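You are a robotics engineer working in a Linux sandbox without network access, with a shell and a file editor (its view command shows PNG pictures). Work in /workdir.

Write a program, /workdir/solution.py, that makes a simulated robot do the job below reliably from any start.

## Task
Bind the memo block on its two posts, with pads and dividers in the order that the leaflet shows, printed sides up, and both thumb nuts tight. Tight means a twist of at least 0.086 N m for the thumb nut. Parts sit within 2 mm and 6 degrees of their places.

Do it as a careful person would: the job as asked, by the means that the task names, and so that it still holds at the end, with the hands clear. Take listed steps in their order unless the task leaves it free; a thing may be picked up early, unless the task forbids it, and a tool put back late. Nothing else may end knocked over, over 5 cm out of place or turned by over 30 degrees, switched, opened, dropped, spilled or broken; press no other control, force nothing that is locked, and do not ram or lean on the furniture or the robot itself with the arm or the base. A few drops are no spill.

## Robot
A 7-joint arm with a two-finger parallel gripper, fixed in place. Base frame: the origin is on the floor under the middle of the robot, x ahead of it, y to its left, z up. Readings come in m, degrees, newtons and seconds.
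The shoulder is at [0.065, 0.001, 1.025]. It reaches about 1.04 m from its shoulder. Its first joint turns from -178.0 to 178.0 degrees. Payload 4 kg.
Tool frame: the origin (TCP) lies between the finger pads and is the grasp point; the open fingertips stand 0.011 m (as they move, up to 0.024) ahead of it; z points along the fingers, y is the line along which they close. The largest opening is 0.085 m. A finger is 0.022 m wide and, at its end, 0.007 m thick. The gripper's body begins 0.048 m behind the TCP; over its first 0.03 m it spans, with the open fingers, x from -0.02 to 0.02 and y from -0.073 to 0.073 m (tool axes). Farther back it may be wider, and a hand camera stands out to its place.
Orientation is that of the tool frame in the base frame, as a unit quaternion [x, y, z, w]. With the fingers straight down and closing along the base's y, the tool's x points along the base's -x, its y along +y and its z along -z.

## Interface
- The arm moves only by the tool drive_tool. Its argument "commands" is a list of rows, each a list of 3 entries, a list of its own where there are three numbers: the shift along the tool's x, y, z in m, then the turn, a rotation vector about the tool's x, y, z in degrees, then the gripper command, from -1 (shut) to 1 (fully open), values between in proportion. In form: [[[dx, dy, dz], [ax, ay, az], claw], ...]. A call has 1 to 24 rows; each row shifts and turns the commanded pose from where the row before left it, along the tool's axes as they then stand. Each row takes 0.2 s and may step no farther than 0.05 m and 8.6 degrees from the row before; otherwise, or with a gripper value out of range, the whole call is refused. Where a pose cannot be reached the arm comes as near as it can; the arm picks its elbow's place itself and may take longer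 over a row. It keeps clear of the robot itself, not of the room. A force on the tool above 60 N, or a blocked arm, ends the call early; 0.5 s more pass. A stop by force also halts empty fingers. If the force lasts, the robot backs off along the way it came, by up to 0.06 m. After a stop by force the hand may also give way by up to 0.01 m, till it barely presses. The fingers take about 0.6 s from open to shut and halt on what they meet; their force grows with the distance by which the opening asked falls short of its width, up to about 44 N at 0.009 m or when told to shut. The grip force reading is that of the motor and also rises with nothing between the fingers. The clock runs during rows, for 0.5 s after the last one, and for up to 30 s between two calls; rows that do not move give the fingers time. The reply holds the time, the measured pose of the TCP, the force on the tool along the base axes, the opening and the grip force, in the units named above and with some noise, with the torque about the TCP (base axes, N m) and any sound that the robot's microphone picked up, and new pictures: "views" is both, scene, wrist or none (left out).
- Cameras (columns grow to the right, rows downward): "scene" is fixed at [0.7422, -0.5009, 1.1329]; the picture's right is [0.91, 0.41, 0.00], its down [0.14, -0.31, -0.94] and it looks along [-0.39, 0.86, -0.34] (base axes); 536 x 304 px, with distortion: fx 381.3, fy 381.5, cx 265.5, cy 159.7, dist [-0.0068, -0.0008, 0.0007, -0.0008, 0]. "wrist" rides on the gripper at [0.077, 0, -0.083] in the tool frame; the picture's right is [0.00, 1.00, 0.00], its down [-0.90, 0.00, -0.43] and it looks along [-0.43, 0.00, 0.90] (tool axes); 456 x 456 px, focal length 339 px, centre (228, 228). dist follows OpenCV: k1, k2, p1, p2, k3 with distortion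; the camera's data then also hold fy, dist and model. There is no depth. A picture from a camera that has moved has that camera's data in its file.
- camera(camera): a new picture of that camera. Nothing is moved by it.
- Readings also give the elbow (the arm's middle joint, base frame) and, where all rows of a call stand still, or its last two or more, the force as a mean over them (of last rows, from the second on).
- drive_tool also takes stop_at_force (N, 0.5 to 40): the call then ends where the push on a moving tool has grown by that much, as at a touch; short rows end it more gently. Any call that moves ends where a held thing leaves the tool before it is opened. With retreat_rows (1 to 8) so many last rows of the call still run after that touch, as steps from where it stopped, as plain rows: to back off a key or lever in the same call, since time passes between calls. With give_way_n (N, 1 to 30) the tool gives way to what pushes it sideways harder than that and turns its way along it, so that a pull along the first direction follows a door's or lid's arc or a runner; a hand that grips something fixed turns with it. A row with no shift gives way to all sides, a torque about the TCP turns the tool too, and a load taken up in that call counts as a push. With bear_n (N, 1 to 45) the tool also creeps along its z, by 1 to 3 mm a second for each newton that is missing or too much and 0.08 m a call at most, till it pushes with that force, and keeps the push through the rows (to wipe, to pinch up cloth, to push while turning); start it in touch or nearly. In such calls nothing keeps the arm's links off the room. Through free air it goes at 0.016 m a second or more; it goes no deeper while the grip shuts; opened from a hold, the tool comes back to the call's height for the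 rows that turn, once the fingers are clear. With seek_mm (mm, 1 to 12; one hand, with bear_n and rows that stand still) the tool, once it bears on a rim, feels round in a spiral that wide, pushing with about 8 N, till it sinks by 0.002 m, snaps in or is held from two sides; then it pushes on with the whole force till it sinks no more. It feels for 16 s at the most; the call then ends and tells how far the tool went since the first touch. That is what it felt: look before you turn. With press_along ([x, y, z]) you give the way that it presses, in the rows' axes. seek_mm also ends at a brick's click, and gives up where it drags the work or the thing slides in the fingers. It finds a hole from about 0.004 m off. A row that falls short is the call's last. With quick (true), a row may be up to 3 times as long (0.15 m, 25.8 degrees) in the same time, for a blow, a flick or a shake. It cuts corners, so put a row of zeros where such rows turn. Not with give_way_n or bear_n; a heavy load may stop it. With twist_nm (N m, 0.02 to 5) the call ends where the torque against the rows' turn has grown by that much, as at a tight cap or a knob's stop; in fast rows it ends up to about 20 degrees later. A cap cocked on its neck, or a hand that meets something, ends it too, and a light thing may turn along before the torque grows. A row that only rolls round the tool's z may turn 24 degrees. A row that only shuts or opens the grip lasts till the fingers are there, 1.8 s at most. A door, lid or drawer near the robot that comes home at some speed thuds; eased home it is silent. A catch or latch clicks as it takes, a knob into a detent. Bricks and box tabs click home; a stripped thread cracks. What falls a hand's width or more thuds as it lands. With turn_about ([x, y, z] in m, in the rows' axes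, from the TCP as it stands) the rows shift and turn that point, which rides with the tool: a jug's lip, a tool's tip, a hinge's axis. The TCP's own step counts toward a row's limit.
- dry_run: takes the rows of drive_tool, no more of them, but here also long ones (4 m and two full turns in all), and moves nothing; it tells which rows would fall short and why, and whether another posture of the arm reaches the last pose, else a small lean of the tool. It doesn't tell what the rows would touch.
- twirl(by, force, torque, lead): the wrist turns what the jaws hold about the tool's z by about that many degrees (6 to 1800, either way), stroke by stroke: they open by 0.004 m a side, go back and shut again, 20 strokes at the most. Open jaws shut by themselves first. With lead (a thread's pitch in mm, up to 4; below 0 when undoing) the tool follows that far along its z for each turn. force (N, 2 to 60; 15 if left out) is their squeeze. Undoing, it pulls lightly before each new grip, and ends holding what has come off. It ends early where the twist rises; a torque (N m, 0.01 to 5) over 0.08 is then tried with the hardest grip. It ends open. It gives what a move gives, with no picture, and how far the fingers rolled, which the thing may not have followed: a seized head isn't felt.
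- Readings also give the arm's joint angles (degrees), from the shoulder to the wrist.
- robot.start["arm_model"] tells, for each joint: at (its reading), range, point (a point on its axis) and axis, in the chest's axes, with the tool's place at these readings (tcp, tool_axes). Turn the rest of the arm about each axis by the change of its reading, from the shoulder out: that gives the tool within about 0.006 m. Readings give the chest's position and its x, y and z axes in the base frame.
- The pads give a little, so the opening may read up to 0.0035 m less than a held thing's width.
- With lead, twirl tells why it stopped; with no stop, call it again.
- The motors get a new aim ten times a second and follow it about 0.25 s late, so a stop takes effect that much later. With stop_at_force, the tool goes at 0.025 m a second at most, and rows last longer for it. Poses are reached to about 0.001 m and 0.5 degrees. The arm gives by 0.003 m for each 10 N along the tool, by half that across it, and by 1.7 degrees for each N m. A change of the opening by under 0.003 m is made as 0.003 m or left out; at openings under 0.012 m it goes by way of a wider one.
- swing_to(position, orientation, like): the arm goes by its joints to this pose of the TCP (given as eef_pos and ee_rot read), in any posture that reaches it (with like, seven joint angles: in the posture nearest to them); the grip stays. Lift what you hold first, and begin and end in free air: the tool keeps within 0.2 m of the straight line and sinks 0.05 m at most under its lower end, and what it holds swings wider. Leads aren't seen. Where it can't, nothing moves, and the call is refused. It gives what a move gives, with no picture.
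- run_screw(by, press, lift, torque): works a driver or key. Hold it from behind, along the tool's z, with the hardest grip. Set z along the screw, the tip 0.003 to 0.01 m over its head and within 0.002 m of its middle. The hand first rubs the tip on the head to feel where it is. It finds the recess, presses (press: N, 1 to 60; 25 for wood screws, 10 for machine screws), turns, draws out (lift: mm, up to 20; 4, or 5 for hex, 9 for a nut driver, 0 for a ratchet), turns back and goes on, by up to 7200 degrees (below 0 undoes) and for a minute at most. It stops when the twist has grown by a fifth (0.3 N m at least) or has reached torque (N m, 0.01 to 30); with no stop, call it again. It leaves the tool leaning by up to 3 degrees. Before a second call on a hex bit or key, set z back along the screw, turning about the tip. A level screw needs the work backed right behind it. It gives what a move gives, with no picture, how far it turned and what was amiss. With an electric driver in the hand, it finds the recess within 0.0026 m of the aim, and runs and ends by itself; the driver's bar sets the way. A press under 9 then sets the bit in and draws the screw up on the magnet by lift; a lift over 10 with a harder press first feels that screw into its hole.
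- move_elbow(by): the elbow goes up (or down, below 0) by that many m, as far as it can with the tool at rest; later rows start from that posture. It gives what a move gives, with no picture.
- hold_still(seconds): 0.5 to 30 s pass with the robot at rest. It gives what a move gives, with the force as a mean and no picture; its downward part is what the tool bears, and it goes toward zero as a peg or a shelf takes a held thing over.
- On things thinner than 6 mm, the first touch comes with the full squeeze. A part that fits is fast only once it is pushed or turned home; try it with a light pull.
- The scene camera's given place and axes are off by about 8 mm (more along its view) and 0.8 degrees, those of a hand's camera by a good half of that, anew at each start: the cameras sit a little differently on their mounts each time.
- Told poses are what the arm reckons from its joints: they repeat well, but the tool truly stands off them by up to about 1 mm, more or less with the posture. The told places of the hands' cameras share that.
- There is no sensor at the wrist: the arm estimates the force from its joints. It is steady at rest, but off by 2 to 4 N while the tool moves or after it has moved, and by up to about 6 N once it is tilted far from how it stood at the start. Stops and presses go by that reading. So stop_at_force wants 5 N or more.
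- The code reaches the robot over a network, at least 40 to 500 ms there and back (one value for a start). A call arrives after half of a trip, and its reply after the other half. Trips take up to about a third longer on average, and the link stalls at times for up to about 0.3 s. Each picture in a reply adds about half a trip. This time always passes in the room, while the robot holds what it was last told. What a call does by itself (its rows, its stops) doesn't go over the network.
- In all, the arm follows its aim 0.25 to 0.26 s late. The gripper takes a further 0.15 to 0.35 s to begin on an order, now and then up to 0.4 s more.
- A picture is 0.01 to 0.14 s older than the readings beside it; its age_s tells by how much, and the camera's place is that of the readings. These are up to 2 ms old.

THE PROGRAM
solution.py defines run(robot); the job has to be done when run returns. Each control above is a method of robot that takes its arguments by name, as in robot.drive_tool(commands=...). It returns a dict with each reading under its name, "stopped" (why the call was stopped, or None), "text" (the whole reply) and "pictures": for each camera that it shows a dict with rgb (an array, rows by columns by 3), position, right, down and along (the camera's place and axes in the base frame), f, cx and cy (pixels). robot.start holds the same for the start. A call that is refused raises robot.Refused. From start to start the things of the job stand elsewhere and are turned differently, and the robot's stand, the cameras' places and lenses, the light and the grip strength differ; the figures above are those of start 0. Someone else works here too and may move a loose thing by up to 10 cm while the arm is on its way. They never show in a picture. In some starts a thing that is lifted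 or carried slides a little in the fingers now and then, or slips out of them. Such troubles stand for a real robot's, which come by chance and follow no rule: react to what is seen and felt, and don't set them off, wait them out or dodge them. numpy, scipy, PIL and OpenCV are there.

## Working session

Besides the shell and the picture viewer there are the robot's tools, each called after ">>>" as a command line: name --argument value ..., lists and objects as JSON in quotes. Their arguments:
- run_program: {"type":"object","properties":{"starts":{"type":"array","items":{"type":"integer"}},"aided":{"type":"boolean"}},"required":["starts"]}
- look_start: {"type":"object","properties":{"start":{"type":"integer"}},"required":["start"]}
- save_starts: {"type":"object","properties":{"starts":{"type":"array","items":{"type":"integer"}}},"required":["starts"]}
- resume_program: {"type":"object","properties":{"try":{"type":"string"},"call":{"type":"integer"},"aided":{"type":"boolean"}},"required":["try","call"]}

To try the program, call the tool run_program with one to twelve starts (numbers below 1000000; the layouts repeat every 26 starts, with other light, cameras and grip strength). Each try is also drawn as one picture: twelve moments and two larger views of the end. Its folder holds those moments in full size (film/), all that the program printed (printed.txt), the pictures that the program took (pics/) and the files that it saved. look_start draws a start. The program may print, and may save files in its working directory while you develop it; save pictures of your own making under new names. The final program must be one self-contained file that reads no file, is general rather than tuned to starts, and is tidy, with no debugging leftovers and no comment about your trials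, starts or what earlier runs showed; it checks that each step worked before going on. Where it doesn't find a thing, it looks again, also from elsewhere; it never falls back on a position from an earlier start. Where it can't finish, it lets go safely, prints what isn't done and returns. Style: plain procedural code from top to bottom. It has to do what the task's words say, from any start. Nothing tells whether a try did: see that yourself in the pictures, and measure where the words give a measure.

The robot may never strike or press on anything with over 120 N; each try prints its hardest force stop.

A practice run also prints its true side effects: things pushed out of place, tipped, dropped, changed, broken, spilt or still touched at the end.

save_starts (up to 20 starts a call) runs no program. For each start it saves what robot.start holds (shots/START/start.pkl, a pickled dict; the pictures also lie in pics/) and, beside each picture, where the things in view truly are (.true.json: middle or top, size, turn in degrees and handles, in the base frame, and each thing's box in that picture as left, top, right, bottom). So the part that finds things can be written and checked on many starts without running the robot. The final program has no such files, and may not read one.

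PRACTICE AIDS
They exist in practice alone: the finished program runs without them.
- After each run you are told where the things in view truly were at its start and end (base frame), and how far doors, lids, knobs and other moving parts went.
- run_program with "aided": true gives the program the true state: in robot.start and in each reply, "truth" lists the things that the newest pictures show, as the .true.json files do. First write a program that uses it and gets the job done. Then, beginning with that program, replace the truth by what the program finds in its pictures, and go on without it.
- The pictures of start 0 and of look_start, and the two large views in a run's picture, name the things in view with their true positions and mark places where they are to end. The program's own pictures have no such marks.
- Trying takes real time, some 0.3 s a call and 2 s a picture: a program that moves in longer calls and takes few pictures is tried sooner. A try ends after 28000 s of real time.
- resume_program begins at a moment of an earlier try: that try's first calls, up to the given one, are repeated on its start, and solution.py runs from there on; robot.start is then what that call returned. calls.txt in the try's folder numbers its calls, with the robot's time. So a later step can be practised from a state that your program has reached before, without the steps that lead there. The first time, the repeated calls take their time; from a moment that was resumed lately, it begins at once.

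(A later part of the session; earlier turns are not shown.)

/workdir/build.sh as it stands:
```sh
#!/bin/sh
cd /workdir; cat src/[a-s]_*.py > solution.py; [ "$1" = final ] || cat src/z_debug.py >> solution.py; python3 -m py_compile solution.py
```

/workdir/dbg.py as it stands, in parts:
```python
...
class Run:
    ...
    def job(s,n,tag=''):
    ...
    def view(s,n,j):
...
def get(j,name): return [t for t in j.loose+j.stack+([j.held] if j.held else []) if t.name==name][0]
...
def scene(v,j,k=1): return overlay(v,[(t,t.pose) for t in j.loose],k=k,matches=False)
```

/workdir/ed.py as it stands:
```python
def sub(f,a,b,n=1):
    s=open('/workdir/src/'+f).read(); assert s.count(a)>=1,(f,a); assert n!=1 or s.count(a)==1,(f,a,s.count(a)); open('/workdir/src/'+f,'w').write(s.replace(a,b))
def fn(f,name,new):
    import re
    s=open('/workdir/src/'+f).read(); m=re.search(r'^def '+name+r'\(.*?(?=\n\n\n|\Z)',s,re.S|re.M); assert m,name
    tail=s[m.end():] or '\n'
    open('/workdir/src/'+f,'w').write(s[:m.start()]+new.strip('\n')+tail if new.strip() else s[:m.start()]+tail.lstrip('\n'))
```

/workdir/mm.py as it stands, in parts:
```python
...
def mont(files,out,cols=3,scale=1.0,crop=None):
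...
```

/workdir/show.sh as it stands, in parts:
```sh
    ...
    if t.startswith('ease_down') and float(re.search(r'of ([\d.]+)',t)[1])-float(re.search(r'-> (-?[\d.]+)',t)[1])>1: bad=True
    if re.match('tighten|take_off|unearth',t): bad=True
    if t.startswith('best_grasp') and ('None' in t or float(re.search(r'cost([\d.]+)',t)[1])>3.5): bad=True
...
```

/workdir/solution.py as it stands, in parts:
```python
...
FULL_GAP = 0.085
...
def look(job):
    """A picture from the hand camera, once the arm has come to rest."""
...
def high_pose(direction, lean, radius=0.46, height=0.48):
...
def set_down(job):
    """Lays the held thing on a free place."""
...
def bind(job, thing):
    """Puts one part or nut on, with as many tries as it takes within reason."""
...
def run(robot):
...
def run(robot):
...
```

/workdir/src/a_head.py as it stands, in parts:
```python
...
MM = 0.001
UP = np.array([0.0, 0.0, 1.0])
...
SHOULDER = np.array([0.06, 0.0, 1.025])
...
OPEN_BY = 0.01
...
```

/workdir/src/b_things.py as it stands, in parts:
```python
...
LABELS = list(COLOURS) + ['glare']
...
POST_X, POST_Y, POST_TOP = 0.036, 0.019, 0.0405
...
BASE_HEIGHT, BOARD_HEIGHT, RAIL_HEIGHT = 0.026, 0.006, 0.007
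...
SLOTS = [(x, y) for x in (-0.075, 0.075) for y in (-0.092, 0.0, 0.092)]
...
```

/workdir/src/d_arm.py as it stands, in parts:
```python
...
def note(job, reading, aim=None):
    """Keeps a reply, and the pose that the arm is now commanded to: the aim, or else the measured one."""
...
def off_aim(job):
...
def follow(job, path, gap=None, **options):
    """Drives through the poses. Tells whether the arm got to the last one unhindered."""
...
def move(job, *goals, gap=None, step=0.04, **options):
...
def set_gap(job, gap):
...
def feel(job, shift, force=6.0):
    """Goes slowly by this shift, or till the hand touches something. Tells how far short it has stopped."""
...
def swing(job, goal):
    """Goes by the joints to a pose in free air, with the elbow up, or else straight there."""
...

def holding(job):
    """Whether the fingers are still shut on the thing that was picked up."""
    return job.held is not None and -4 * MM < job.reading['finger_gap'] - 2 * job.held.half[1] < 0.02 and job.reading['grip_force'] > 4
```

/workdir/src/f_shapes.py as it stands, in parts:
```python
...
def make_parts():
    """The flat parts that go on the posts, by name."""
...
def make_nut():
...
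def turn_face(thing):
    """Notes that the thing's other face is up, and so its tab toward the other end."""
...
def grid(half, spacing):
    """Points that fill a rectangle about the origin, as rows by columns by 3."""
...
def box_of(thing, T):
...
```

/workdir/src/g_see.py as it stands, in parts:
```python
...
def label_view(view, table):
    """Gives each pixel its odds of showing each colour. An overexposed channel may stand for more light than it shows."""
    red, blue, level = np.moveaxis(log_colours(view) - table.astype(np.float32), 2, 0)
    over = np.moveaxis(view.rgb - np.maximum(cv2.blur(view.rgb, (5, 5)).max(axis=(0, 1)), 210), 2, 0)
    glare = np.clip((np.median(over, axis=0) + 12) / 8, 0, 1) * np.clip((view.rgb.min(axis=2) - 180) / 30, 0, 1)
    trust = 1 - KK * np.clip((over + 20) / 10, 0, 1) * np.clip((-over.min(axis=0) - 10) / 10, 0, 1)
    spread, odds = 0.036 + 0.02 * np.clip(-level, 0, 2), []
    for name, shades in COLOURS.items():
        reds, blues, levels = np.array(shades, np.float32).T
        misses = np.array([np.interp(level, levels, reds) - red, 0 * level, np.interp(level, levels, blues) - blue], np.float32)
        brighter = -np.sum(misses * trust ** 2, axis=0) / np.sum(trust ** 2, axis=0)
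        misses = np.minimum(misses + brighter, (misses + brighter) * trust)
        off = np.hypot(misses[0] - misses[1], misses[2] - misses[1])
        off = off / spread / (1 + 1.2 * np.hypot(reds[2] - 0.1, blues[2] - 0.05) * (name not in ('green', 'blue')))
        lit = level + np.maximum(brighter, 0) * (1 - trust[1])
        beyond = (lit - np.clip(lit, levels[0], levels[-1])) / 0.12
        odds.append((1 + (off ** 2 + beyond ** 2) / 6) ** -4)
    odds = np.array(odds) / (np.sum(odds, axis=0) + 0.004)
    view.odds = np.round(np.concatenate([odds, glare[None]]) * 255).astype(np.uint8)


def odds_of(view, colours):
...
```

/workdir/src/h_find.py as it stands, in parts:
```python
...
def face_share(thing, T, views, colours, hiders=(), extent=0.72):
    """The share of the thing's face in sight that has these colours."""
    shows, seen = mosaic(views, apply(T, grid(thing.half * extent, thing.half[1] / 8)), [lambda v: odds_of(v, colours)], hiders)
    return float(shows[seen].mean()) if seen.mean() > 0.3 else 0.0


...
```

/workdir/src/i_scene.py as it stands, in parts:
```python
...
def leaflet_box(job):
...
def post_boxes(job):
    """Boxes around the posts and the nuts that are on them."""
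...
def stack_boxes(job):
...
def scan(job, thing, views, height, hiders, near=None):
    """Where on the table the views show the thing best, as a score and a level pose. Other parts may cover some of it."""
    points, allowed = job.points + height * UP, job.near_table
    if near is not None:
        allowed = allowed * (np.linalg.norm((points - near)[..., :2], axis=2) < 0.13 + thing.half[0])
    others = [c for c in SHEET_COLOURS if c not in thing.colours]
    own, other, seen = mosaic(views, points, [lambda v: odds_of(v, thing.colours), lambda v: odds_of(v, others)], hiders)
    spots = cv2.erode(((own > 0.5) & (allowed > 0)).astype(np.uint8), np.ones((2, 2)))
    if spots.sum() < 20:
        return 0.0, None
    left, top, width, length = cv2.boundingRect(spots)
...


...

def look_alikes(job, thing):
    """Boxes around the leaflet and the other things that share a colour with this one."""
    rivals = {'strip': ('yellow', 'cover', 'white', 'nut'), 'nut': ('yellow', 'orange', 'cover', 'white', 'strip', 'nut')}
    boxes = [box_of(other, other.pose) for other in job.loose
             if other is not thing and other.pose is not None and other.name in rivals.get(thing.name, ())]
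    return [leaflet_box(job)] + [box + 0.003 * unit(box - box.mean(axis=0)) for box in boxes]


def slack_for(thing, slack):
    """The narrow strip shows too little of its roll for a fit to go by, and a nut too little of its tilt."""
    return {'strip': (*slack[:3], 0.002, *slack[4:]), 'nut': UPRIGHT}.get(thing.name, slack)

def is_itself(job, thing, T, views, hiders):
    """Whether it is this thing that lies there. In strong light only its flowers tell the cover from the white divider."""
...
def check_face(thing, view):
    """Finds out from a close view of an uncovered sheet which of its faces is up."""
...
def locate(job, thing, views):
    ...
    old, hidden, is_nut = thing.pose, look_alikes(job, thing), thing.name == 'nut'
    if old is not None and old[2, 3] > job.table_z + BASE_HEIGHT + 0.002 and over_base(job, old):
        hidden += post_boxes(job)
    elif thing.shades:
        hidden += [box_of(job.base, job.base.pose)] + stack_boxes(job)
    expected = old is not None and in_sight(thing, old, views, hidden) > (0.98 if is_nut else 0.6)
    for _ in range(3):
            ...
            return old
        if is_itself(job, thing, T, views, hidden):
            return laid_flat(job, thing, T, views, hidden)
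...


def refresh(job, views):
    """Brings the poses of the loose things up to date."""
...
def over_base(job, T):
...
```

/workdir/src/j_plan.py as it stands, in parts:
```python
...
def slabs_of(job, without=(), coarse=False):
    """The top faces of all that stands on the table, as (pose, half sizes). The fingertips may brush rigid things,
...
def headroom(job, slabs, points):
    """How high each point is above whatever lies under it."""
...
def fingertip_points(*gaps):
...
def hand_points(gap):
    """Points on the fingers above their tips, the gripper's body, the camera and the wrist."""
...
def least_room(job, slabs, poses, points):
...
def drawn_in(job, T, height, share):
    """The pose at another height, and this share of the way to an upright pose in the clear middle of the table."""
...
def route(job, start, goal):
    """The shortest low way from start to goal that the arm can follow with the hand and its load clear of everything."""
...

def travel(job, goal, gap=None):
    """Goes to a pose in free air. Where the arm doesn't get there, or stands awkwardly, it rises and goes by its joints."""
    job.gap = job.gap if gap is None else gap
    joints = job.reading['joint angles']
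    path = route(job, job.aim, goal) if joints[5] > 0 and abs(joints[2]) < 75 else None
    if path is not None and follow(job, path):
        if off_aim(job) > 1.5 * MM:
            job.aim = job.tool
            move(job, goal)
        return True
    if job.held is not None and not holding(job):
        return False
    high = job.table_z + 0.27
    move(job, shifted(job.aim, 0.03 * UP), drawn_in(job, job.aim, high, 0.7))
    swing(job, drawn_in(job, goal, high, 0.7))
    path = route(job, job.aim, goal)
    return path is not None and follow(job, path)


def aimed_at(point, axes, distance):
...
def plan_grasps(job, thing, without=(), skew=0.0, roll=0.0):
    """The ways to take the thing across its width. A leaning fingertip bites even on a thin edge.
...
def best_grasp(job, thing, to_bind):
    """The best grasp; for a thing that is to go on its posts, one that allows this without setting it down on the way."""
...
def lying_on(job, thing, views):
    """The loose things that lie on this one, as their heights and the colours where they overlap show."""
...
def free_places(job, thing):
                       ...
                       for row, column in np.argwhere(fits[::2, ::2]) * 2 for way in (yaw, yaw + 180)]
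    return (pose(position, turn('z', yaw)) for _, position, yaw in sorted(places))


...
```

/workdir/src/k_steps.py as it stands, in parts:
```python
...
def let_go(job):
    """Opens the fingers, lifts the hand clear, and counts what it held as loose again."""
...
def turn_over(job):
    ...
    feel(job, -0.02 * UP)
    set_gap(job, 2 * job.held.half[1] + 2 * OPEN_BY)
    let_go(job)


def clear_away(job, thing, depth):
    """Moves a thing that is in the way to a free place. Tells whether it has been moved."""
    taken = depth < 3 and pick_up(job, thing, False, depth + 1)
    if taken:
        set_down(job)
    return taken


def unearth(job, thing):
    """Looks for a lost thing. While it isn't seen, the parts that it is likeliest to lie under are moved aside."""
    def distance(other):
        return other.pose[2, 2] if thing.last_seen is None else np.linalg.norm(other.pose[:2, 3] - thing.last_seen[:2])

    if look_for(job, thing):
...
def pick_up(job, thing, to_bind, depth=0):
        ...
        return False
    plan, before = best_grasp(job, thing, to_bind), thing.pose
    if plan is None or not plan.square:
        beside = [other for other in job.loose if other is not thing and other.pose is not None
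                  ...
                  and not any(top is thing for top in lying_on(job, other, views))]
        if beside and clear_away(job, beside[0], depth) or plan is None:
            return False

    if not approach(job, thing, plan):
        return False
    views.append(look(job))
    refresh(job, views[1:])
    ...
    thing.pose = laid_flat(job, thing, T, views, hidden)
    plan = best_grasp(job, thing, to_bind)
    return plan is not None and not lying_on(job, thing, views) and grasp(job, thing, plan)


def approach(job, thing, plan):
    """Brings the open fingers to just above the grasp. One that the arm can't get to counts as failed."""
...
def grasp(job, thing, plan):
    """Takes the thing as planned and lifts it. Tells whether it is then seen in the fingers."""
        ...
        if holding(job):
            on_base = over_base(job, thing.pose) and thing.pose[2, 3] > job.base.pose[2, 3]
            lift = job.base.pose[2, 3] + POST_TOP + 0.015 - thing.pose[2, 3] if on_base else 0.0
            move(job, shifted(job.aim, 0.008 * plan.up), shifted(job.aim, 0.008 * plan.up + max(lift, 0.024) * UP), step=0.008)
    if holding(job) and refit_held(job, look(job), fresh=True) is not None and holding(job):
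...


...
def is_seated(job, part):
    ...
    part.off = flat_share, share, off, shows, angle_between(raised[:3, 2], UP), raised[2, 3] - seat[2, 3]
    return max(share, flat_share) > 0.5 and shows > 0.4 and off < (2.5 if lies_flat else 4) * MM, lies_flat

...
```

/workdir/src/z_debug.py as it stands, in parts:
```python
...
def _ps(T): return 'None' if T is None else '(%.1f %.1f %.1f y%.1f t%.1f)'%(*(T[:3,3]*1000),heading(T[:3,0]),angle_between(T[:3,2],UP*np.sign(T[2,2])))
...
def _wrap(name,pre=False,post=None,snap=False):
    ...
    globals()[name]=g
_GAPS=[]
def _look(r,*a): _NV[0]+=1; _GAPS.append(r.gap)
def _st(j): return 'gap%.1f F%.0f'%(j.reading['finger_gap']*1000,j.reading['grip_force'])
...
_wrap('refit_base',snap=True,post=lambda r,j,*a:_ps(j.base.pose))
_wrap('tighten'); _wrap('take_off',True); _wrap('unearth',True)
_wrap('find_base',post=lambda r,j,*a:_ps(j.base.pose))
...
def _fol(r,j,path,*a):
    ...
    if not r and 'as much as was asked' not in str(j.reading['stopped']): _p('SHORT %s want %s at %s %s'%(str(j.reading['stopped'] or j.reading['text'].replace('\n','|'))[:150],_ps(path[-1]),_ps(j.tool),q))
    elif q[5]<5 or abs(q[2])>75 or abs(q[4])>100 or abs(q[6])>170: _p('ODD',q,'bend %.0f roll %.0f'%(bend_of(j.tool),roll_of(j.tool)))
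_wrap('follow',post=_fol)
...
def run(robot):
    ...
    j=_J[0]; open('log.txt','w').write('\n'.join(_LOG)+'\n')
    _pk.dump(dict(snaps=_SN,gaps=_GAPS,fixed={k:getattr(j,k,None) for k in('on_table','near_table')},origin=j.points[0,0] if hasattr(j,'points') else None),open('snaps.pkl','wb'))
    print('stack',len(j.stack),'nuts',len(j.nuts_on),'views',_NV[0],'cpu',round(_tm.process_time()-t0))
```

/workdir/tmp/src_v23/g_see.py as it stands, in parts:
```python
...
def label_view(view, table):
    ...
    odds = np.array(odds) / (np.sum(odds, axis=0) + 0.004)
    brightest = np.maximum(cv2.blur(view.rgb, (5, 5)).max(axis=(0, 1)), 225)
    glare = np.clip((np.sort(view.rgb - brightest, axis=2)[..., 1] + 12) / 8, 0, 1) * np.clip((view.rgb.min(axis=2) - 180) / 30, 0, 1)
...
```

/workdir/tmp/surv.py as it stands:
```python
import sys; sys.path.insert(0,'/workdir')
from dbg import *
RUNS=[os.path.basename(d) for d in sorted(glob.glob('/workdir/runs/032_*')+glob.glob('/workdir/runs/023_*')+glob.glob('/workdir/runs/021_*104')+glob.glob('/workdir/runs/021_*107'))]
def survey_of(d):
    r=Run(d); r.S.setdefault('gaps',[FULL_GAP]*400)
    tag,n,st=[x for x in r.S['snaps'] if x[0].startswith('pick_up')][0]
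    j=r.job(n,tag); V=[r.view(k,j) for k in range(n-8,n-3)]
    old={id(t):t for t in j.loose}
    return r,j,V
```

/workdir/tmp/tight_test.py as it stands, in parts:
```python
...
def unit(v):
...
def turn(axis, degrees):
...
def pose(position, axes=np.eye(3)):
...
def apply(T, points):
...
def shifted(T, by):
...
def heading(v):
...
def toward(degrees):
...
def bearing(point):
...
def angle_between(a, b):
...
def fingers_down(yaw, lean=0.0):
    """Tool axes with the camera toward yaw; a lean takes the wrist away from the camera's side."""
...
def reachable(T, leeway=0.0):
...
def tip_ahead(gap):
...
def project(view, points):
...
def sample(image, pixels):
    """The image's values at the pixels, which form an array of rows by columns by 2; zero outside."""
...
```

```bash
cd /workdir && sed -i 's/1 - KK \*/1 - 0.8 */' src/g_see.py && python3 - <<'P'
from ed import *
sub('i_scene.py',"((own > 0.5) & (allowed > 0))","((own > 0.4) & (allowed > 0))")
# travel, parking, dragging, face check
fn('j_plan.py','travel','''
def travel(job, goal, gap=None):
    """Goes to a pose in free air. Where the arm doesn't get there, or its wrist has flipped, it rises and goes by its joints."""
    job.gap = job.gap if gap is None else gap
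    raise_elbow(job)
    path = route(job, job.aim, goal) if job.reading['joint angles'][5] > 0 else None
    if path is not None and follow(job, path):
        if off_aim(job) > 1.5 * MM:
            job.aim = job.tool
            move(job, goal)
        return True
    if job.held is not None and not holding(job):
        return False
    high = job.table_z + 0.27
    move(job, shifted(job.aim, 0.03 * UP), drawn_in(job, job.aim, high, 0.7))
    swing(job, drawn_in(job, goal, high, 0.7))
    path = route(job, job.aim, goal)
    return path is not None and follow(job, path)
''')
sub('d_arm.py','def holding(job):','''def raise_elbow(job):
    """Brings the elbow back up if it has sunk toward the table."""
    if job.reading['elbow'][2] < SHOULDER[2] - 0.05:
        note(job, job.robot.move_elbow(by=0.2), job.aim)


def holding(job):''')
sub('j_plan.py','''    return (pose(position, turn('z', yaw)) for _, position, yaw in sorted(places))''','''    slabs, space = slabs_of(job), grid(needs.half, 0.004)
    for slot in [board.pose @ pose((x, y, RAIL_HEIGHT)) for board in job.boards for x, y in SLOTS if thing.name != 'nut']:
        if headroom(job, slabs, apply(slot, space)).min() > 0:
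            at = np.argmin(np.linalg.norm((points - slot[:3, 3])[..., :2], axis=2))
            places += [(cost.flat[at] - 0.1, tuple(slot[:3, 3] + thing.thick * UP), heading(way * slot[:3, 0])) for way in (1, -1)]
    return (pose(position, turn('z', yaw)) for _, position, yaw in sorted(places))''')
s=open('src/j_plan.py').read()
s+='''

def pressing_pose(job, thing, slabs, shift):
    """A pose with the shut fingertips on the thing, from which the hand can slide it by this shift, or None."""
    points, corner = np.vstack([fingertip_points(0.012), hand_points(0.012)]), np.array([-0.011, 0, tip_ahead(0.012)])
    spots = apply(thing.pose, grid(thing.half * (0.6, 0.4), 0.01).reshape(-1, 3))
    for spot in sorted(spots, key=lambda spot: np.linalg.norm(spot - thing.pose[:3, 3] - 0.01 * unit(shift)) + spot[2]):
        for axes in (fingers_down(bearing(spot) + yaw, lean) for lean in (14, 30, 46) for yaw in (0, -45, 45, -90, 90)):
            start = pose(spot - axes @ corner, axes)
            path = [shifted(start, by) for by in (0.03 * UP, 0 * UP, shift / 2, shift)]
            if all(reachable(T) for T in path) and least_room(job, slabs, path, points) > 1.5 * MM:
                return start
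    return None


def plan_slide(job, thing):
    """For a thing that can't be taken where it lies: a pressing pose and a shift that bring it where it can, or None."""
    slabs, underside = slabs_of(job, [thing]), apply(thing.pose, grid(thing.half - 4 * MM, 0.005) - thing.thick * UP)
    level, room = underside[..., 2].min() + thing.thick, min(headroom(job, slabs, underside).min(), 0)
    inward = heading(SHOULDER + 0.45 * toward(job.bearing) - thing.pose[:3, 3])
    for shift in (length * toward(inward + angle) for length in (0.025, 0.05, 0.08) for angle in sorted(range(-180, 180, 30), key=abs)):
        end = pose((*(thing.pose[:3, 3] + shift)[:2], level), turn('z', heading(thing.pose[:3, 0])))
        on_table = sample(job.on_table, (box_of(thing, end)[None, :, :2] - job.points[0, 0, :2]) / 0.002).all()
        if on_table and min(headroom(job, slabs, underside + k * shift).min() for k in np.linspace(0.2, 1, 9)) > room - MM:
            if any(plan.depth > 0.002 for plan in plan_grasps(job, Record(**{**vars(thing), 'pose': end}), [thing])):
                start = pressing_pose(job, thing, slabs, shift)
                if start is not None:
                    return start, shift
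    return None
'''
open('src/j_plan.py','w').write(s)
sub('k_steps.py','''    set_gap(job, 2 * job.held.half[1] + 2 * OPEN_BY)
    let_go(job)
''','''    set_gap(job, 2 * job.held.half[1] + 2 * OPEN_BY)
    turn_face(job.held)
    let_go(job)


def slide_free(job, thing):
    """Presses on a thing that can't be taken where it lies, and slides it to where it can. Tells whether that was tried."""
    plan = plan_slide(job, thing)
    if plan is None or not travel(job, shifted(plan[0], 0.03 * UP), gap=0.012):
        return False
    move(job, shifted(plan[0], 0.01 * UP))
    feel(job, -0.014 * UP)
    move(job, shifted(job.aim, plan[1]), step=0.005, bear_n=8.0, press_along=(-job.tool[2, :3]).tolist())
    job.aim, thing.pose, thing.failed = job.tool, shifted(thing.pose, plan[1]), []
    move(job, shifted(job.aim, 0.04 * UP))
    return True
''')
sub('k_steps.py','''    plan, before = best_grasp(job, thing, to_bind), thing.pose
    if plan is None or not plan.square:''','''    check_face(thing, views[0])
    plan, before = best_grasp(job, thing, to_bind), thing.pose
    if plan is None or not plan.square:''')
sub('k_steps.py','''        if beside and clear_away(job, beside[0], depth) or plan is None:
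            return False

    if not approach(job, thing, plan):
        return False
''','''        if beside and clear_away(job, beside[0], depth):
            return False
    if (plan is None or len(thing.failed) > 3) and slide_free(job, thing) or plan is None or not approach(job, thing, plan):
        return False

''')
sub('k_steps.py','''    plan = best_grasp(job, thing, to_bind)
    return plan is not None and not lying_on(job, thing, views) and grasp(job, thing, plan)''','''    if lying_on(job, thing, views):
        return False
    check_face(thing, views[1])
    plan = best_grasp(job, thing, to_bind)
    if plan is None:
        slide_free(job, thing)
    return plan is not None and grasp(job, thing, plan)''')
sub('k_steps.py',"off < (2.5 if lies_flat else 4) * MM","off < 5 * MM")
sub('z_debug.py',"_wrap('tighten');","_wrap('slide_free',True,snap=True); _wrap('plan_slide',post=lambda r,*a:'' if r is None else _ps(r[0])+str(r[1]*1000)); _wrap('turn_face'); _wrap('turn_over',True); _wrap('is_itself',post=lambda r,j,t,T,*a:None if r else _ps(T)); _wrap('tighten');")
sub('z_debug.py',"abs(q[2])>75","j.reading['elbow'][2]<0.97")
P
sed -i 's/tighten|take_off|unearth/tighten|take_off|unearth|slide_free|plan_slide|turn_face|turn_over|toppling/' show.sh; python3 tmp/surv2.py | grep '|'
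grep -n "drive_tool\|row" runs/032_start116/calls.txt | head -3; grep -n "v3[4-9] \|v4[0-2] " runs/032_start116/log.txt | cut -c1-170 | head -30
```

```text
023_start108 strip [-552.  652.   -0.] | 
1:1 1.3 s drive_tool
3:3 7.9 s drive_tool
4:4 8.6 s drive_tool
91:  248 v34   look_for -> True 
92:  248 v34  unearth -> True 
93:  248 v34  pick_up purple True
94:  251 v35   best_grasp purple -> plan(skew12/-4 spin180 lean38 shift-3 depth5.5 cost7.6 roll-66 INDIRECT) (585.8 467.8 763.4 y158.5 t32.6) sh0.43
95:  257 v36  pick_up -> False gap65.6 F0
96:  257 v36  pick_up purple True
97:  261 v37   best_grasp purple -> None (590.1 466.3 754.9 y151.8 t28.5) sh0.85
98:  261 v37  pick_up -> False gap65.6 F0
99:  261 v37  pick_up purple True
100:  266 v38   best_grasp purple -> plan(skew20/0 spin180 lean54 shift-38 depth1.0 cost12.8 roll-54 INDIRECT) (590.0 466.3 754.9 y151.9 t28.5) sh0.87
101:  272 v39   best_grasp purple -> plan(skew20/0 spin180 lean54 shift-38 depth1.2 cost12.6 roll-54 INDIRECT) (590.1 466.3 755.0 y151.9 t28.4) sh0.87
102:  283 v39   feel  -> 1.41m  z775.8
103:  286 v39   SHORT stopped in row 5: the held thing left the tool; the commanded pose is now the measured one want (614.1 462.4 806.1 y18.8 t51.9) at (614.2 462.4 805.
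104:  286 v39   set_down
105:  289 v39   set_down -> None 
106:  289 v39  pick_up -> False gap62.4 F0
107:  289 v39  unearth purple
108:  289 v39   look_for purple
109:  292 v40   look_for -> True 
110:  292 v40  unearth -> True 
111:  292 v40  pick_up purple True
112:  296 v41   best_grasp purple -> plan(skew20/0 spin180 lean46 shift0 depth0.6 cost11.5 roll-58 INDIRECT) (592.8 468.2 754.6 y152.0 t26.5) sh0.91
113:  302 v42   best_grasp purple -> plan(skew20/0 spin180 lean46 shift0 depth0.6 cost11.5 roll-58 INDIRECT) (592.9 468.2 754.7 y152.0 t26.6) sh0.97
114:  311 v42   feel  -> 1.62m  z775.4
115:  311 v42   set_down
116:  314 v42   set_down -> None 
117:  314 v42  pick_up -> False gap79.1 F0
118:  314 v42  unearth purple
119:  314 v42   look_for purple
```

```bash
cd /workdir && python3 - <<'P'
import sys; sys.path.insert(0,'/workdir/tmp')
from surv import *
r,j,V=survey_of('023_start108')
s0=get(j,'strip').pose
j.loose=[*make_parts().values(),make_nut(),make_nut()]
refresh(j,V); t=get(j,'strip'); print(t.pose[:3,3],s0[:3,3],t.share)
ims=[]
for c in (t.pose[:3,3],s0[:3,3]):
    v=min(V,key=lambda v:np.linalg.norm(project(v,c)-228)); ims+=[scene(v,j),cv2.cvtColor((odds_of(v,t.colours)*255).astype(np.uint8),cv2.COLOR_GRAY2BGR)]
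mm.mont(ims,'tmp/m.png',4,0.9)
P
```

```text
[0.03 0.69 0.75] [0.58 0.03 0.75] 0.18032786885245902
```

View /workdir/tmp/m.png

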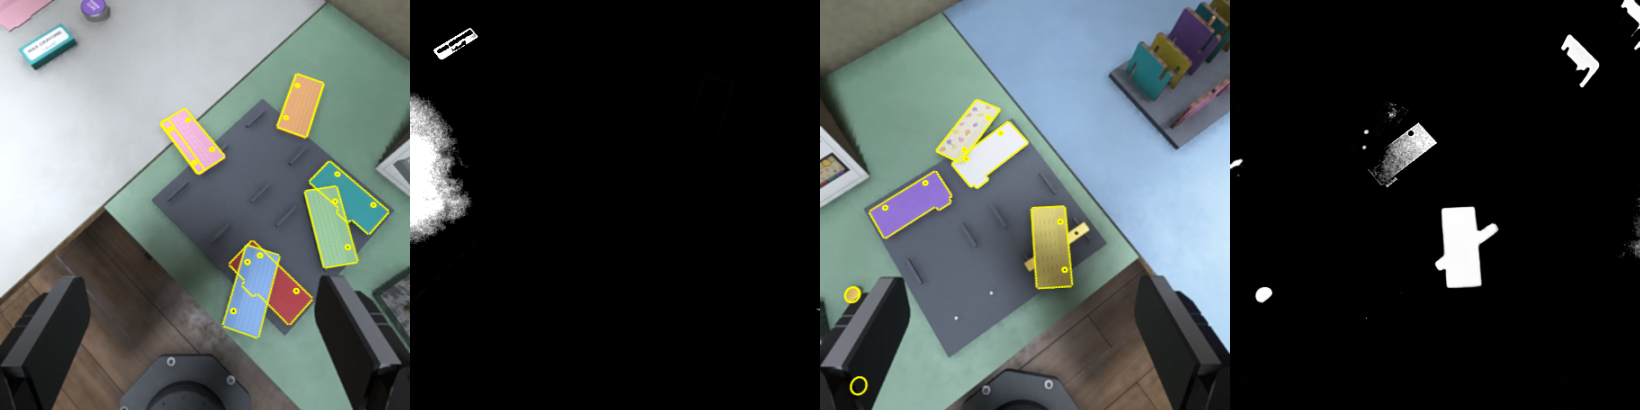

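```bash
cd /workdir && python3 - <<'P'
from ed import *
sub('h_find.py',"if seen.mean() > 0.3 else 0.0","if seen.mean() > 0.1 else 0.0")
sub('i_scene.py',"        if is_itself(job,","        if share > 0.2 and is_itself(job,")
P
python3 tmp/surv2.py | grep '|'; python3 - <<'P'
import sys; sys.path.insert(0,'/workdir')
from dbg import *
r=Run('032_start116')
for n in (37,41,44,47,50,53):
    j=r.job(n,'best_grasp')
    for t in j.loose+j.stack: t.upside_down=False
    t=get(j,'purple'); 
    if t.pose is None: continue
    t0=time.time(); check_face(t,j.view); p=plan_slide(j,t); print(n,t.pose[:3,3],angle_between(t.pose[:3,2],UP),t.upside_down,None if p is None else (p[0][:3,3],p[1]),time.time()-t0)
P
./build.sh
```

```text
023_start108 strip [-519.  671.   -0.] | 
37 [0.59 0.47 0.75] 28.4610523069205 True (array([0.59, 0.48, 0.78]), array([-0.03,  0.04,  0.  ])) 0.22369384765625
41 [0.59 0.47 0.75] 26.53398695312795 True (array([0.59, 0.48, 0.78]), array([-0.  ,  0.02,  0.  ])) 0.10711002349853516
44 [0.59 0.47 0.75] 26.66609660242686 True (array([0.59, 0.48, 0.78]), array([-0.03,  0.04,  0.  ])) 0.20506930351257324
47 [0.59 0.47 0.75] 26.495849019610038 True (array([0.59, 0.48, 0.78]), array([-0.03,  0.04,  0.  ])) 0.17341899871826172
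50 [0.59 0.47 0.75] 26.304239129964998 True (array([0.59, 0.48, 0.78]), array([-0.03,  0.04,  0.  ])) 0.19892334938049316
53 [0.59 0.47 0.76] 19.730328982209482 True None 0.47289514541625977
```

```bash
cd /workdir && python3 - <<'P'
import sys; sys.path.insert(0,'/workdir/tmp')
from surv import *
import lib
r,j,V=survey_of('023_start108')
j.loose=[*make_parts().values(),make_nut(),make_nut()]
sc=lib.scan; sp=lib.settle_pose
def scan2(job,t,*a):
    x=sc(job,t,*a)
    if t.name=='strip': print('scan',x[0],None if x[1] is None else x[1][:3,3])
    return x
def sp2(t,*a):
    x=sp(t,*a)
    if t.name=='strip': print('  fit',x[1],x[0][:3,3], face_share(t,x[0],V,t.colours,a[2],.95))
    return x
lib.scan=scan2; lib.settle_pose=sp2
refresh(j,V)
r=Run('032_start116')
mm.mont([scene(r.job(n,'best_grasp').view,r.job(n,'best_grasp')) for n in (37,53,len(r.pics)-2)],'tmp/m.png',3,1)
P
```

```text
scan 0.4095308780670166 [0.03 0.69 0.75]
  fit 0.18032786885245902 [0.03 0.69 0.75] 0.4500998556613922
scan 0.4104667901992798 [0.04 0.69 0.75]
  fit 0.0 [0.04 0.69 0.75] 0.48436886072158813
scan 0.4945644736289978 [0.06 0.7  0.75]
  fit 0.2955665024630542 [0.06 0.71 0.75] 0.38881340622901917
```

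View /workdir/tmp/m.png

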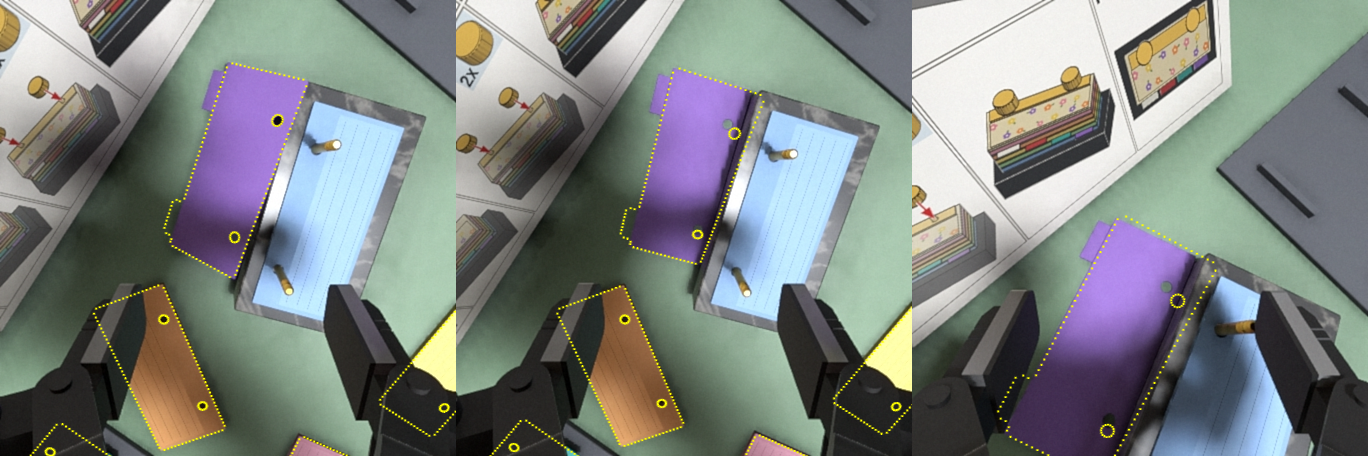

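```bash
cd /workdir && python3 - <<'P'
from ed import *
sub('g_see.py',"(0, 1)), 210)","(0, 1)), 225)")
fn('i_scene.py','look_alikes','''
def look_alikes(job, thing):
    """Boxes around what could be mistaken for the thing: the leaflet, things that share a colour with it, and the glossy base."""
    rivals = {'strip': ('yellow', 'cover', 'white', 'nut'), 'nut': ('yellow', 'orange', 'cover', 'white', 'strip', 'nut')}
    boxes = [box_of(other, other.pose) for other in job.loose
             if other is not thing and other.pose is not None and other.name in rivals.get(thing.name, ())]
    boxes = [leaflet_box(job)] + [box + 0.003 * unit(box - box.mean(axis=0)) for box in boxes]
    if thing.pose is not None and on_base(job, thing.pose):
        return boxes + post_boxes(job)
    return boxes + [box_of(job.base, job.base.pose), *stack_boxes(job)] * (thing.pose is not None or bool(thing.shades))
''')
sub('i_scene.py','''    if old is not None and old[2, 3] > job.table_z + BASE_HEIGHT + 0.002 and over_base(job, old):
        hidden += post_boxes(job)
    elif thing.shades:
        hidden += [box_of(job.base, job.base.pose)] + stack_boxes(job)
''','')
fn('i_scene.py','over_base','')
sub('i_scene.py','def look_alikes(','''def on_base(job, T):
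    return np.linalg.norm((T - job.base.pose)[:2, 3]) < 0.12 and T[2, 3] > job.base.pose[2, 3] + MM


def look_alikes(''')
sub('k_steps.py','''            on_base = over_base(job, thing.pose) and thing.pose[2, 3] > job.base.pose[2, 3]
            lift = job.base.pose[2, 3] + POST_TOP + 0.015 - thing.pose[2, 3] if on_base else 0.0
''','''            lift = job.base.pose[2, 3] + POST_TOP + 0.015 - thing.pose[2, 3] if on_base(job, thing.pose) else 0.0
''')
P
grep -n over_base src/[a-s]*.py; python3 tmp/surv2.py | grep '|'; python3 - <<'P'
import sys; sys.path.insert(0,'/workdir')
from dbg import *
r=Run('032_start116')
for n in (37,41,53,len(r.pics)-2):
    j=r.job(n,'best_grasp')
    for t in j.loose+j.stack: t.upside_down=False
    t=get(j,'purple'); refresh(j,[j.view])
    if t.pose is None: print(n,None); continue
    t0=time.time(); check_face(t,j.view); p=plan_slide(j,t); print(n,t.pose[:3,3]*1000,angle_between(t.pose[:3,2],UP),t.share,t.upside_down,None if p is None else (p[0][:3,3],p[1]),time.time()-t0)
P
./build.sh
```

```text
023_start108 strip [-519.  671.   -0.] | 
37 [589.98 466.06 755.2 ] 27.58041466585946 0.8155339805825242 True (array([0.59, 0.48, 0.78]), array([-0.03,  0.04,  0.  ])) 0.29322099685668945
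41 [592.82 468.12 754.68] 26.304347527893714 0.8691588785046729 True (array([0.59, 0.48, 0.78]), array([-0.03,  0.04,  0.  ])) 0.25511837005615234
53 [593.29 467.19 742.65] 4.1317704996975536e-05 0.8363636363636363 True None 0.24568843841552734
60 [593.32 467.79 742.65] 5.125486999571632e-05 0.9186046511627907 True None 0.24624204635620117
```

```bash
cd /workdir && python3 - <<'P'
import sys; sys.path.insert(0,'/workdir/tmp')
from surv import *
r=Run('032_start116')
job=r.job(53,'best_grasp')
for t in job.loose+job.stack: t.upside_down=False
thing=get(job,'purple'); refresh(job,[job.view]); check_face(thing,job.view)
slabs, underside = slabs_of(job, [thing]), apply(thing.pose, grid(thing.half - 4 * MM, 0.005) - thing.thick * UP)
level, room = underside[..., 2].min() + thing.thick, min(headroom(job, slabs, underside).min(), 0)
print(room,heading(thing.pose[:3,0]))
for L in (0.025,0.05,0.08):
  for a in range(0,360,30):
    shift=L*toward(a); end = pose((*(thing.pose[:3, 3] + shift)[:2], level), turn('z', heading(thing.pose[:3, 0])))
    h=min(headroom(job, slabs, underside + k * shift).min() for k in np.linspace(0.2, 1, 9))
    if h>room-MM:
        pl=plan_grasps(job, Record(**{**vars(thing), 'pose': end}), [thing])
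        print(L,a,sample(job.on_table, (box_of(thing, end)[None, :, :2] - job.points[0, 0, :2]) / 0.002).all(),len(pl),max([p.depth for p in pl],default=0),pressing_pose(job,thing,slabs,shift) is not None)
r,j,V=survey_of('023_start108')
print([cv2.blur(v.rgb,(5,5)).max((0,1)) for v in V])
c=np.array([0.03,0.69,0.75])
for v in V:
    u=project(v,c).round().astype(int)
    if (u>0).all() and (u<450).all(): print(v.rgb[u[1],u[0]],dict((l,int(x)) for l,x in zip(LABELS,v.odds[:,u[1],u[0]]) if x>10))
P
```

```text
0 155.9723239473747
0.025 120 True 0 0 True
0.025 150 True 0 0 True
[array([254.64, 255.  , 255.  ], dtype=float32), array([255.  , 254.84, 255.  ], dtype=float32), array([254.96, 254.8 , 255.  ], dtype=float32), array([254.64, 255.  , 255.  ], dtype=float32), array([243.28, 242.08, 251.96], dtype=float32)]
[244. 189. 226.] {'pink': 253}
[255. 230. 255.] {'pink': 241, 'glare': 255}
```

```bash
cd /workdir && python3 - <<'P'
from ed import *
sub('g_see.py',"    view.odds = np.round(","    glare *= 1 - odds[LABELS.index('pink')] - odds[LABELS.index('blue')]\n    view.odds = np.round(")
fn('j_plan.py','plan_slide','''
def plan_slide(job, thing, without):
    """For a thing that can't be taken where it lies: a pressing pose and a shift that bring it where it can, or None."""
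    slabs, underside = slabs_of(job, without), apply(thing.pose, grid(thing.half - 4 * MM, 0.005) - thing.thick * UP)
    level, room = underside[..., 2].min() + thing.thick, min(headroom(job, slabs, underside).min(), 0)
    yaw, inward = heading(thing.pose[:3, 0]), SHOULDER + 0.45 * toward(job.bearing) - thing.pose[:3, 3]
    ways = sorted((toward(yaw + angle) for angle in range(0, 360, 15)), key=lambda way: -way @ inward)
    for shift in (length * way for length in (0.025, 0.05, 0.08, 0.12, 0.16) for way in ways):
        end = pose((*(thing.pose[:3, 3] + shift)[:2], level), turn('z', yaw))
        on_table = sample(job.on_table, (box_of(thing, end)[None, :, :2] - job.points[0, 0, :2]) / 0.002).all()
        if on_table and headroom(job, slabs, underside + np.linspace(0.2, 1, 9).reshape(-1, 1, 1, 1) * shift).min() > room - MM:
            if any(plan.depth > 0.002 for plan in plan_grasps(job, Record(**{**vars(thing), 'pose': end}), without)):
                start = pressing_pose(job, thing, slabs, shift)
                if start is not None:
                    return start, shift
    return None
''')
sub('k_steps.py',"    plan = plan_slide(job, thing)\n","    plan = plan_slide(job, thing, [thing]) or plan_slide(job, thing, job.loose)\n")
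P
python3 tmp/surv2.py 023_start108 032_start110 032_start123 023_start105| grep '|'; python3 - <<'P'
import sys; sys.path.insert(0,'/workdir')
from dbg import *
r=Run('032_start116')
for n in (37,53):
    j=r.job(n,'best_grasp')
    for t in j.loose+j.stack: t.upside_down=False
    t=get(j,'purple'); refresh(j,[j.view])
    t0=time.time(); check_face(t,j.view)
    for w in ([t],j.loose): p=plan_slide(j,t,w); print(n,t.pose[:3,3]*1000,angle_between(t.pose[:3,2],UP),t.share,t.upside_down,None if p is None else (p[0][:3,3],p[1]),time.time()-t0)
P
./build.sh; grep -n "drive_tool" runs/032_start116/calls.txt | awk '$2>240 && $2<252' | head
```

```text
37 [589.98 466.06 755.2 ] 27.58041466585946 0.8155339805825242 True (array([0.59, 0.48, 0.78]), array([-0.03,  0.04,  0.  ])) 0.3710517883300781
37 [589.98 466.06 755.2 ] 27.58041466585946 0.8155339805825242 True (array([0.59, 0.47, 0.78]), array([-0.04,  0.02,  0.  ])) 0.6759698390960693
53 [593.29 467.19 742.65] 4.1317704996975536e-05 0.8363636363636363 True None 0.20963740348815918
53 [593.29 467.19 742.65] 4.1317704996975536e-05 0.8363636363636363 True (array([0.59, 0.47, 0.77]), array([-0.05,  0.02,  0.  ])) 0.3585324287414551
150:150 240.4 s drive_tool
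151:151 242.7 s drive_tool
152:152 244.0 s drive_tool
153:153 245.2 s drive_tool
154:154 246.9 s drive_tool
155:155 247.6 s drive_tool
156:156 250.6 s drive_tool
157:157 251.3 s drive_tool
```

```bash
cd /workdir && cat > resume.py <<'P'
"""python3 resume.py RUN VIEW [TAG] [MAXTHINGS] [extra.py]: solution.py := program that goes on from that view of that run (dev only)"""
from dbg import *
import base64,zlib,subprocess
d,n=sys.argv[1],int(sys.argv[2]); tag=sys.argv[3] if len(sys.argv)>3 else ''; k=int(sys.argv[4]) if len(sys.argv)>4 else 99
r=Run(d); j=r.job(n,tag); del j.view; del j.points
for t in j.loose+j.stack+[j.held]*(j.held is not None):
    f=make_parts().get(t.name) or make_nut(); t.colours=f.colours
    for a,b in vars(f).items(): vars(t).setdefault(a,b)
subprocess.run('./build.sh'); blob=base64.b64encode(zlib.compress(pickle.dumps((j,r.S['origin'])))).decode()
open('solution.py','a').write(f'''
def _run(robot):
    import base64,zlib
    job,origin=_pk.loads(zlib.decompress(base64.b64decode({blob!r})))
    h,w=job.on_table.shape; job.points=np.dstack([*np.meshgrid(np.arange(w)*0.002,np.arange(h)*0.002),np.zeros((h,w))])+origin
    job.robot=robot; note(job,robot.start); _J[0]=job; look(job)
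    if 'before' in globals(): before(job)
    if job.held is not None: set_down(job)
    things=[t for n in job.order+['nut'] for t in job.loose if t.name==n]
    for t in things[:{k}]:
        if not bind(job,t): print('NOT DONE',t.name); break
    travel(job, high_pose(job.bearing, 20), gap=FULL_GAP)
'''+(open(sys.argv[5]).read() if len(sys.argv)>5 else ''))
print(os.path.basename(r.d),'call',os.path.basename(r.pics[n-1])[:3])
P
python3 resume.py 032_start116 35 best_grasp 1
```

```text
032_start116 call 185
```

```bash
cd /workdir && cat runs/032_start116/pics/185_wrist.json | head -c 700; echo; sed -n 150,160p runs/032_start116/calls.txt; grep -n "v35 " runs/032_start116/log.txt | head -2; wc -l runs/032_start116/calls.txt; ls runs/032_start116/pics | tail -1
```

```text
{"position": [0.5895, 0.4677, 0.9702], "right": [-0.1499, -0.9887, 0.0032], "down": [-0.9724, 0.148, 0.1807], "along": [-0.1791, 0.024, -0.9835], "f": 339.2, "cx": 228.0, "cy": 228.0, "age_s": 0.015}
150 240.4 s drive_tool
151 242.7 s drive_tool
152 244.0 s drive_tool
153 245.2 s drive_tool
154 246.9 s drive_tool
155 247.6 s drive_tool
156 250.6 s drive_tool
157 251.3 s drive_tool
158 256.6 s drive_tool
159 257.3 s drive_tool
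160 260.7 s drive_tool
94:  251 v35   best_grasp purple -> plan(skew12/-4 spin180 lean38 shift-3 depth5.5 cost7.6 roll-66 INDIRECT) (585.8 467.8 763.4 y158.5 t32.6) sh0.43
275 runs/032_start116/calls.txt
312_wrist.png
```

```bash
cd /workdir && python3 - <<'P'
from ed import *
sub('z_debug.py',"_GAPS.append(r.gap)","_GAPS.append(r.gap); _CLK.append(_J[0].reading['clock'])")
sub('z_debug.py',"_GAPS=[]","_GAPS=[]; _CLK=[]")
sub('z_debug.py',"gaps=_GAPS,","gaps=_GAPS,clocks=_CLK,")
s=open('resume.py').read()
s=s.replace("print(os.path.basename(r.d),'call',os.path.basename(r.pics[n-1])[:3])","if 'clocks' in r.S: print(os.path.basename(r.d),'call',min((l.split() for l in open(r.d+'/calls.txt')),key=lambda l:abs(float(l[1])-r.S['clocks'][n-1])))")
open('resume.py','w').write(s)
P
python3 resume.py 032_start116 35 best_grasp 1
```

```text
(no output)
```

>>> resume_program --try "032_start116" --call 157

```text
start 116: the program ran to its end; ended at 574 s after 218 calls; force stops 0; side effects: none; picture: runs/034_start116/film.png
truly, at the start (base frame, m): memo block base middle [0.555, 0.416, 0.773], turned -24.0 degrees; blue paper pad middle [0.345, 0.845, 0.742], turned 110.0 degrees; purple tab divider middle [0.711, 0.326, 0.754], turned -45.0 degrees; green paper pad middle [0.089, 0.676, 0.752], turned 160.0 degrees; teal tab divider middle [0.376, 0.636, 0.754], turned -49.0 degrees; yellow paper pad middle [0.793, 0.296, 0.754], turned 123.0 degrees; red tab divider middle [0.238, 0.515, 0.754], turned -49.0 degrees; orange paper pad middle [0.459, 0.537, 0.742], turned -168.0 degrees; white tab divider middle [0.816, 0.22, 0.754], turned -46.0 degrees; pink paper pad middle [0.328, 0.459, 0.751], turned 145.0 degrees; floral memo cover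 middle [0.778, 0.028, 0.745], turned -160.0 degrees; brass binding strip middle [0.689, 0.092, 0.754], turned -45.0 degrees; thumb nut middle [0.515, 0.202, 0.75], turned 30.0 degrees; thumb nut middle [0.492, 0.267, 0.746], turned 98.0 degrees
truly, at the end (base frame, m): memo block base middle [0.555, 0.416, 0.773], turned -24.0 degrees; blue paper pad middle [0.556, 0.417, 0.768], turned -25.0 degrees; purple tab divider middle [0.554, 0.414, 0.771], turned -24.0 degrees; green paper pad middle [0.089, 0.676, 0.752], turned 160.0 degrees; teal tab divider middle [0.376, 0.636, 0.754], turned -49.0 degrees; yellow paper pad middle [0.436, 0.327, 0.742], turned 137.0 degrees; red tab divider middle [0.238, 0.515, 0.754], turned -49.0 degrees; orange paper pad middle [0.444, 0.543, 0.742], turned -160.0 degrees; white tab divider middle [0.818, 0.218, 0.754], turned -44.0 degrees; pink paper pad middle [0.328, 0.459, 0.751], turned 145.0 degrees; floral memo cover middle [0.779, 0.028, 0.745], turned -160.0 degrees; brass binding strip middle [0.69, 0.093, 0.754], turned -45.0 degrees; thumb nut middle [0.516, 0.203, 0.749], turned 31.0 degrees; thumb nut middle [0.492, 0.267, 0.746], turned 98.0 degrees
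stack 2 nuts 0 views 36 cpu 52
```

```bash
cd /workdir; grep -v "refit_held\|sighting" runs/034_start116/log.txt | cut -c1-165 | head -90
```

```text
  252 v1   pick_up purple True
  254 v2    best_grasp purple -> plan(skew12/-8 spin180 lean30 shift-3 depth4.2 cost7.5 roll-66 INDIRECT) (584.9 467.2 765.0 y158.8 t31.9) sh0.46
  260 v3   pick_up -> False gap65.6 F0
  260 v3   pick_up purple True
  264 v4    turn_face -> None 
  264 v4    best_grasp purple -> plan(skew20/0 spin180 lean46 shift0 depth0.6 cost11.6 roll-58 INDIRECT) (590.1 466.2 755.3 y151.8 t27.8) sh0.83
  269 v5    best_grasp purple -> plan(skew20/0 spin180 lean46 shift-6 depth1.5 cost10.9 roll-58 INDIRECT) (589.9 466.1 755.6 y151.8 t26.9) sh1.00
  280 v5    feel  -> 0.34m  z775.3
  283 v5    set_down
  286 v5    set_down -> None 
  286 v5   pick_up -> False gap62.1 F0
  286 v5   unearth purple
  286 v5    look_for purple
  289 v6    look_for -> True 
  289 v6   unearth -> True 
  289 v6   pick_up purple True
  292 v7    best_grasp purple -> plan(skew20/0 spin180 lean46 shift-6 depth0.8 cost13.6 roll-55 INDIRECT) (590.8 465.9 755.3 y154.3 t27.7) sh0.97
  298 v8    best_grasp purple -> plan(skew20/0 spin180 lean46 shift6 depth0.5 cost11.8 roll-56 INDIRECT) (590.8 465.9 755.6 y154.5 t27.6) sh0.98
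  304 v8    feel  -> 1.60m  z775.6
  304 v8    set_down
  307 v8    set_down -> None 
  307 v8   pick_up -> False gap79.9 F0
  307 v8   unearth purple
  307 v8    look_for purple
  310 v9    look_for -> True 
  310 v9   unearth -> True 
  310 v9   pick_up purple True
  314 v10   best_grasp purple -> plan(skew20/0 spin180 lean46 shift-6 depth0.9 cost13.5 roll-55 INDIRECT) (591.1 466.2 755.5 y154.3 t27.9) sh1.00
  319 v11   best_grasp purple -> plan(skew28/0 spin180 lean38 shift19 depth1.0 cost12.0 roll-48 INDIRECT) (591.1 465.8 755.7 y154.3 t26.8) sh0.95
  331 v11   feel  -> 1.56m  z774.0
  331 v11   set_down
  334 v11   set_down -> None 
  334 v11  pick_up -> False gap85.3 F0
  334 v11  unearth purple
  334 v11   look_for purple
  337 v12   look_for -> True 
  337 v12  unearth -> True 
  337 v12  pick_up purple True
  340 v13   best_grasp purple -> plan(skew20/0 spin180 lean46 shift-6 depth0.9 cost13.5 roll-55 INDIRECT) (591.0 466.1 755.4 y154.3 t27.8) sh0.99
  346 v14   best_grasp purple -> plan(skew20/0 spin180 lean46 shift-6 depth1.7 cost12.7 roll-55 INDIRECT) (590.9 465.9 755.9 y154.4 t27.0) sh1.00
  352 v14   feel  -> 1.68m  z775.2
  352 v14   set_down
  355 v14   set_down -> None 
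  355 v14  pick_up -> False gap79.9 F0
  355 v14  unearth purple
  355 v14   look_for purple
  359 v15   look_for -> True 
  359 v15  unearth -> True 
  359 v15  pick_up purple True
  363 v16   best_grasp purple -> plan(skew20/0 spin180 lean46 shift-6 depth0.9 cost15.4 roll-55 INDIRECT) (591.1 466.1 755.6 y154.3 t28.0) sh0.99
  363 v16   slide_free purple
  363 v16    plan_slide purple -> [(590.8 481.5 776.3 y42.2 t14.0) ] (590.8 481.5 776.3 y42.2 t14.0)[-28.18  41.3    0.  ]
  370 v16    feel  -> 7.00m touch z778.8
  374 v16    SHORT clock: 373.9|eef_pos: [0.5643, 0.5225, 0.7661]|ee_rot: [0.926, 0.357, 0.113, -0.045]|contact_force: [2.0, -3.2, 5.5]|mean force: [1.89, -3.22, 5.6
  376 v16   slide_free -> True 
  376 v16  pick_up -> False gap12.4 F0
  376 v16  pick_up purple True
  380 v17  pick_up -> False gap12.4 F0
  380 v17  pick_up purple True
  383 v18   best_grasp purple -> None (590.6 465.8 755.4 y154.6 t28.6) sh1.00
  383 v18   slide_free purple
  383 v18    plan_slide purple -> [(590.2 481.1 775.9 y42.2 t14.0) ] (590.2 481.1 775.9 y42.2 t14.0)[-28.42  41.14   0.  ]
  389 v18    feel  -> 6.90m touch z778.8
  393 v18    SHORT clock: 393.1|eef_pos: [0.5624, 0.521, 0.7662]|ee_rot: [0.927, 0.356, 0.112, -0.043]|contact_force: [2.3, -1.6, 4.2]|mean force: [2.36, -1.49, 4.24
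  395 v18   slide_free -> True 
  395 v18  pick_up -> False gap12.4 F0
  395 v18  pick_up purple True
  399 v19  pick_up -> False gap12.4 F0
  399 v19  pick_up purple True
  403 v20   best_grasp purple -> plan(skew28/0 spin180 lean38 shift0 depth1.7 cost10.7 roll-47 INDIRECT) (590.0 465.2 755.9 y153.7 t27.7) sh1.00
  410 v21   best_grasp purple -> plan(skew12/0 spin180 lean54 shift0 depth2.0 cost9.9 roll-64 INDIRECT) (589.8 464.9 756.2 y153.7 t26.4) sh1.00
  422 v21   feel  -> 0.60m  z774.5
  424 v21   SHORT stopped in row 1: the held thing left the tool; the commanded pose is now the measured one want (578.8 476.6 774.4 y13.2 t53.8) at (578.9 478.8 775
  424 v21   set_down
  426 v21   set_down -> None 
  426 v21  pick_up -> False gap62.1 F0
  426 v21  unearth purple
  426 v21   look_for purple
  430 v22   look_for -> True 
  430 v22  unearth -> True 
  430 v22  pick_up purple True
  433 v23   best_grasp purple -> None (593.1 468.9 742.6 y156.5 t0.0) sh0.97
  433 v23   slide_free purple
  433 v23    plan_slide purple -> None 
  433 v23    plan_slide purple -> [(588.4 475.7 768.6 y42.0 t14.0) ] (588.4 475.7 768.6 y42.0 t14.0)[-45.86  19.92   0.  ]
  441 v23    feel  -> 2.10m  z767.6
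  444 v23    SHORT clock: 444.2|eef_pos: [0.5477, 0.4949, 0.7677]|ee_rot: [0.926, 0.355, 0.121, -0.043]|contact_force: [4.6, 0.2, 7.3]|mean force: [4.63, 0.29, 7.27]
  446 v23    SHORT clock: 446.1|eef_pos: [0.5436, 0.4952, 0.8011]|ee_rot: [0.926, 0.356, 0.116, -0.043]|contact_force: [1.5, 0.6, -0.2]|mean force: [1.54, 0.61, -0.3
  446 v23   slide_free -> True 
  446 v23  pick_up -> False gap11.9 F0
```

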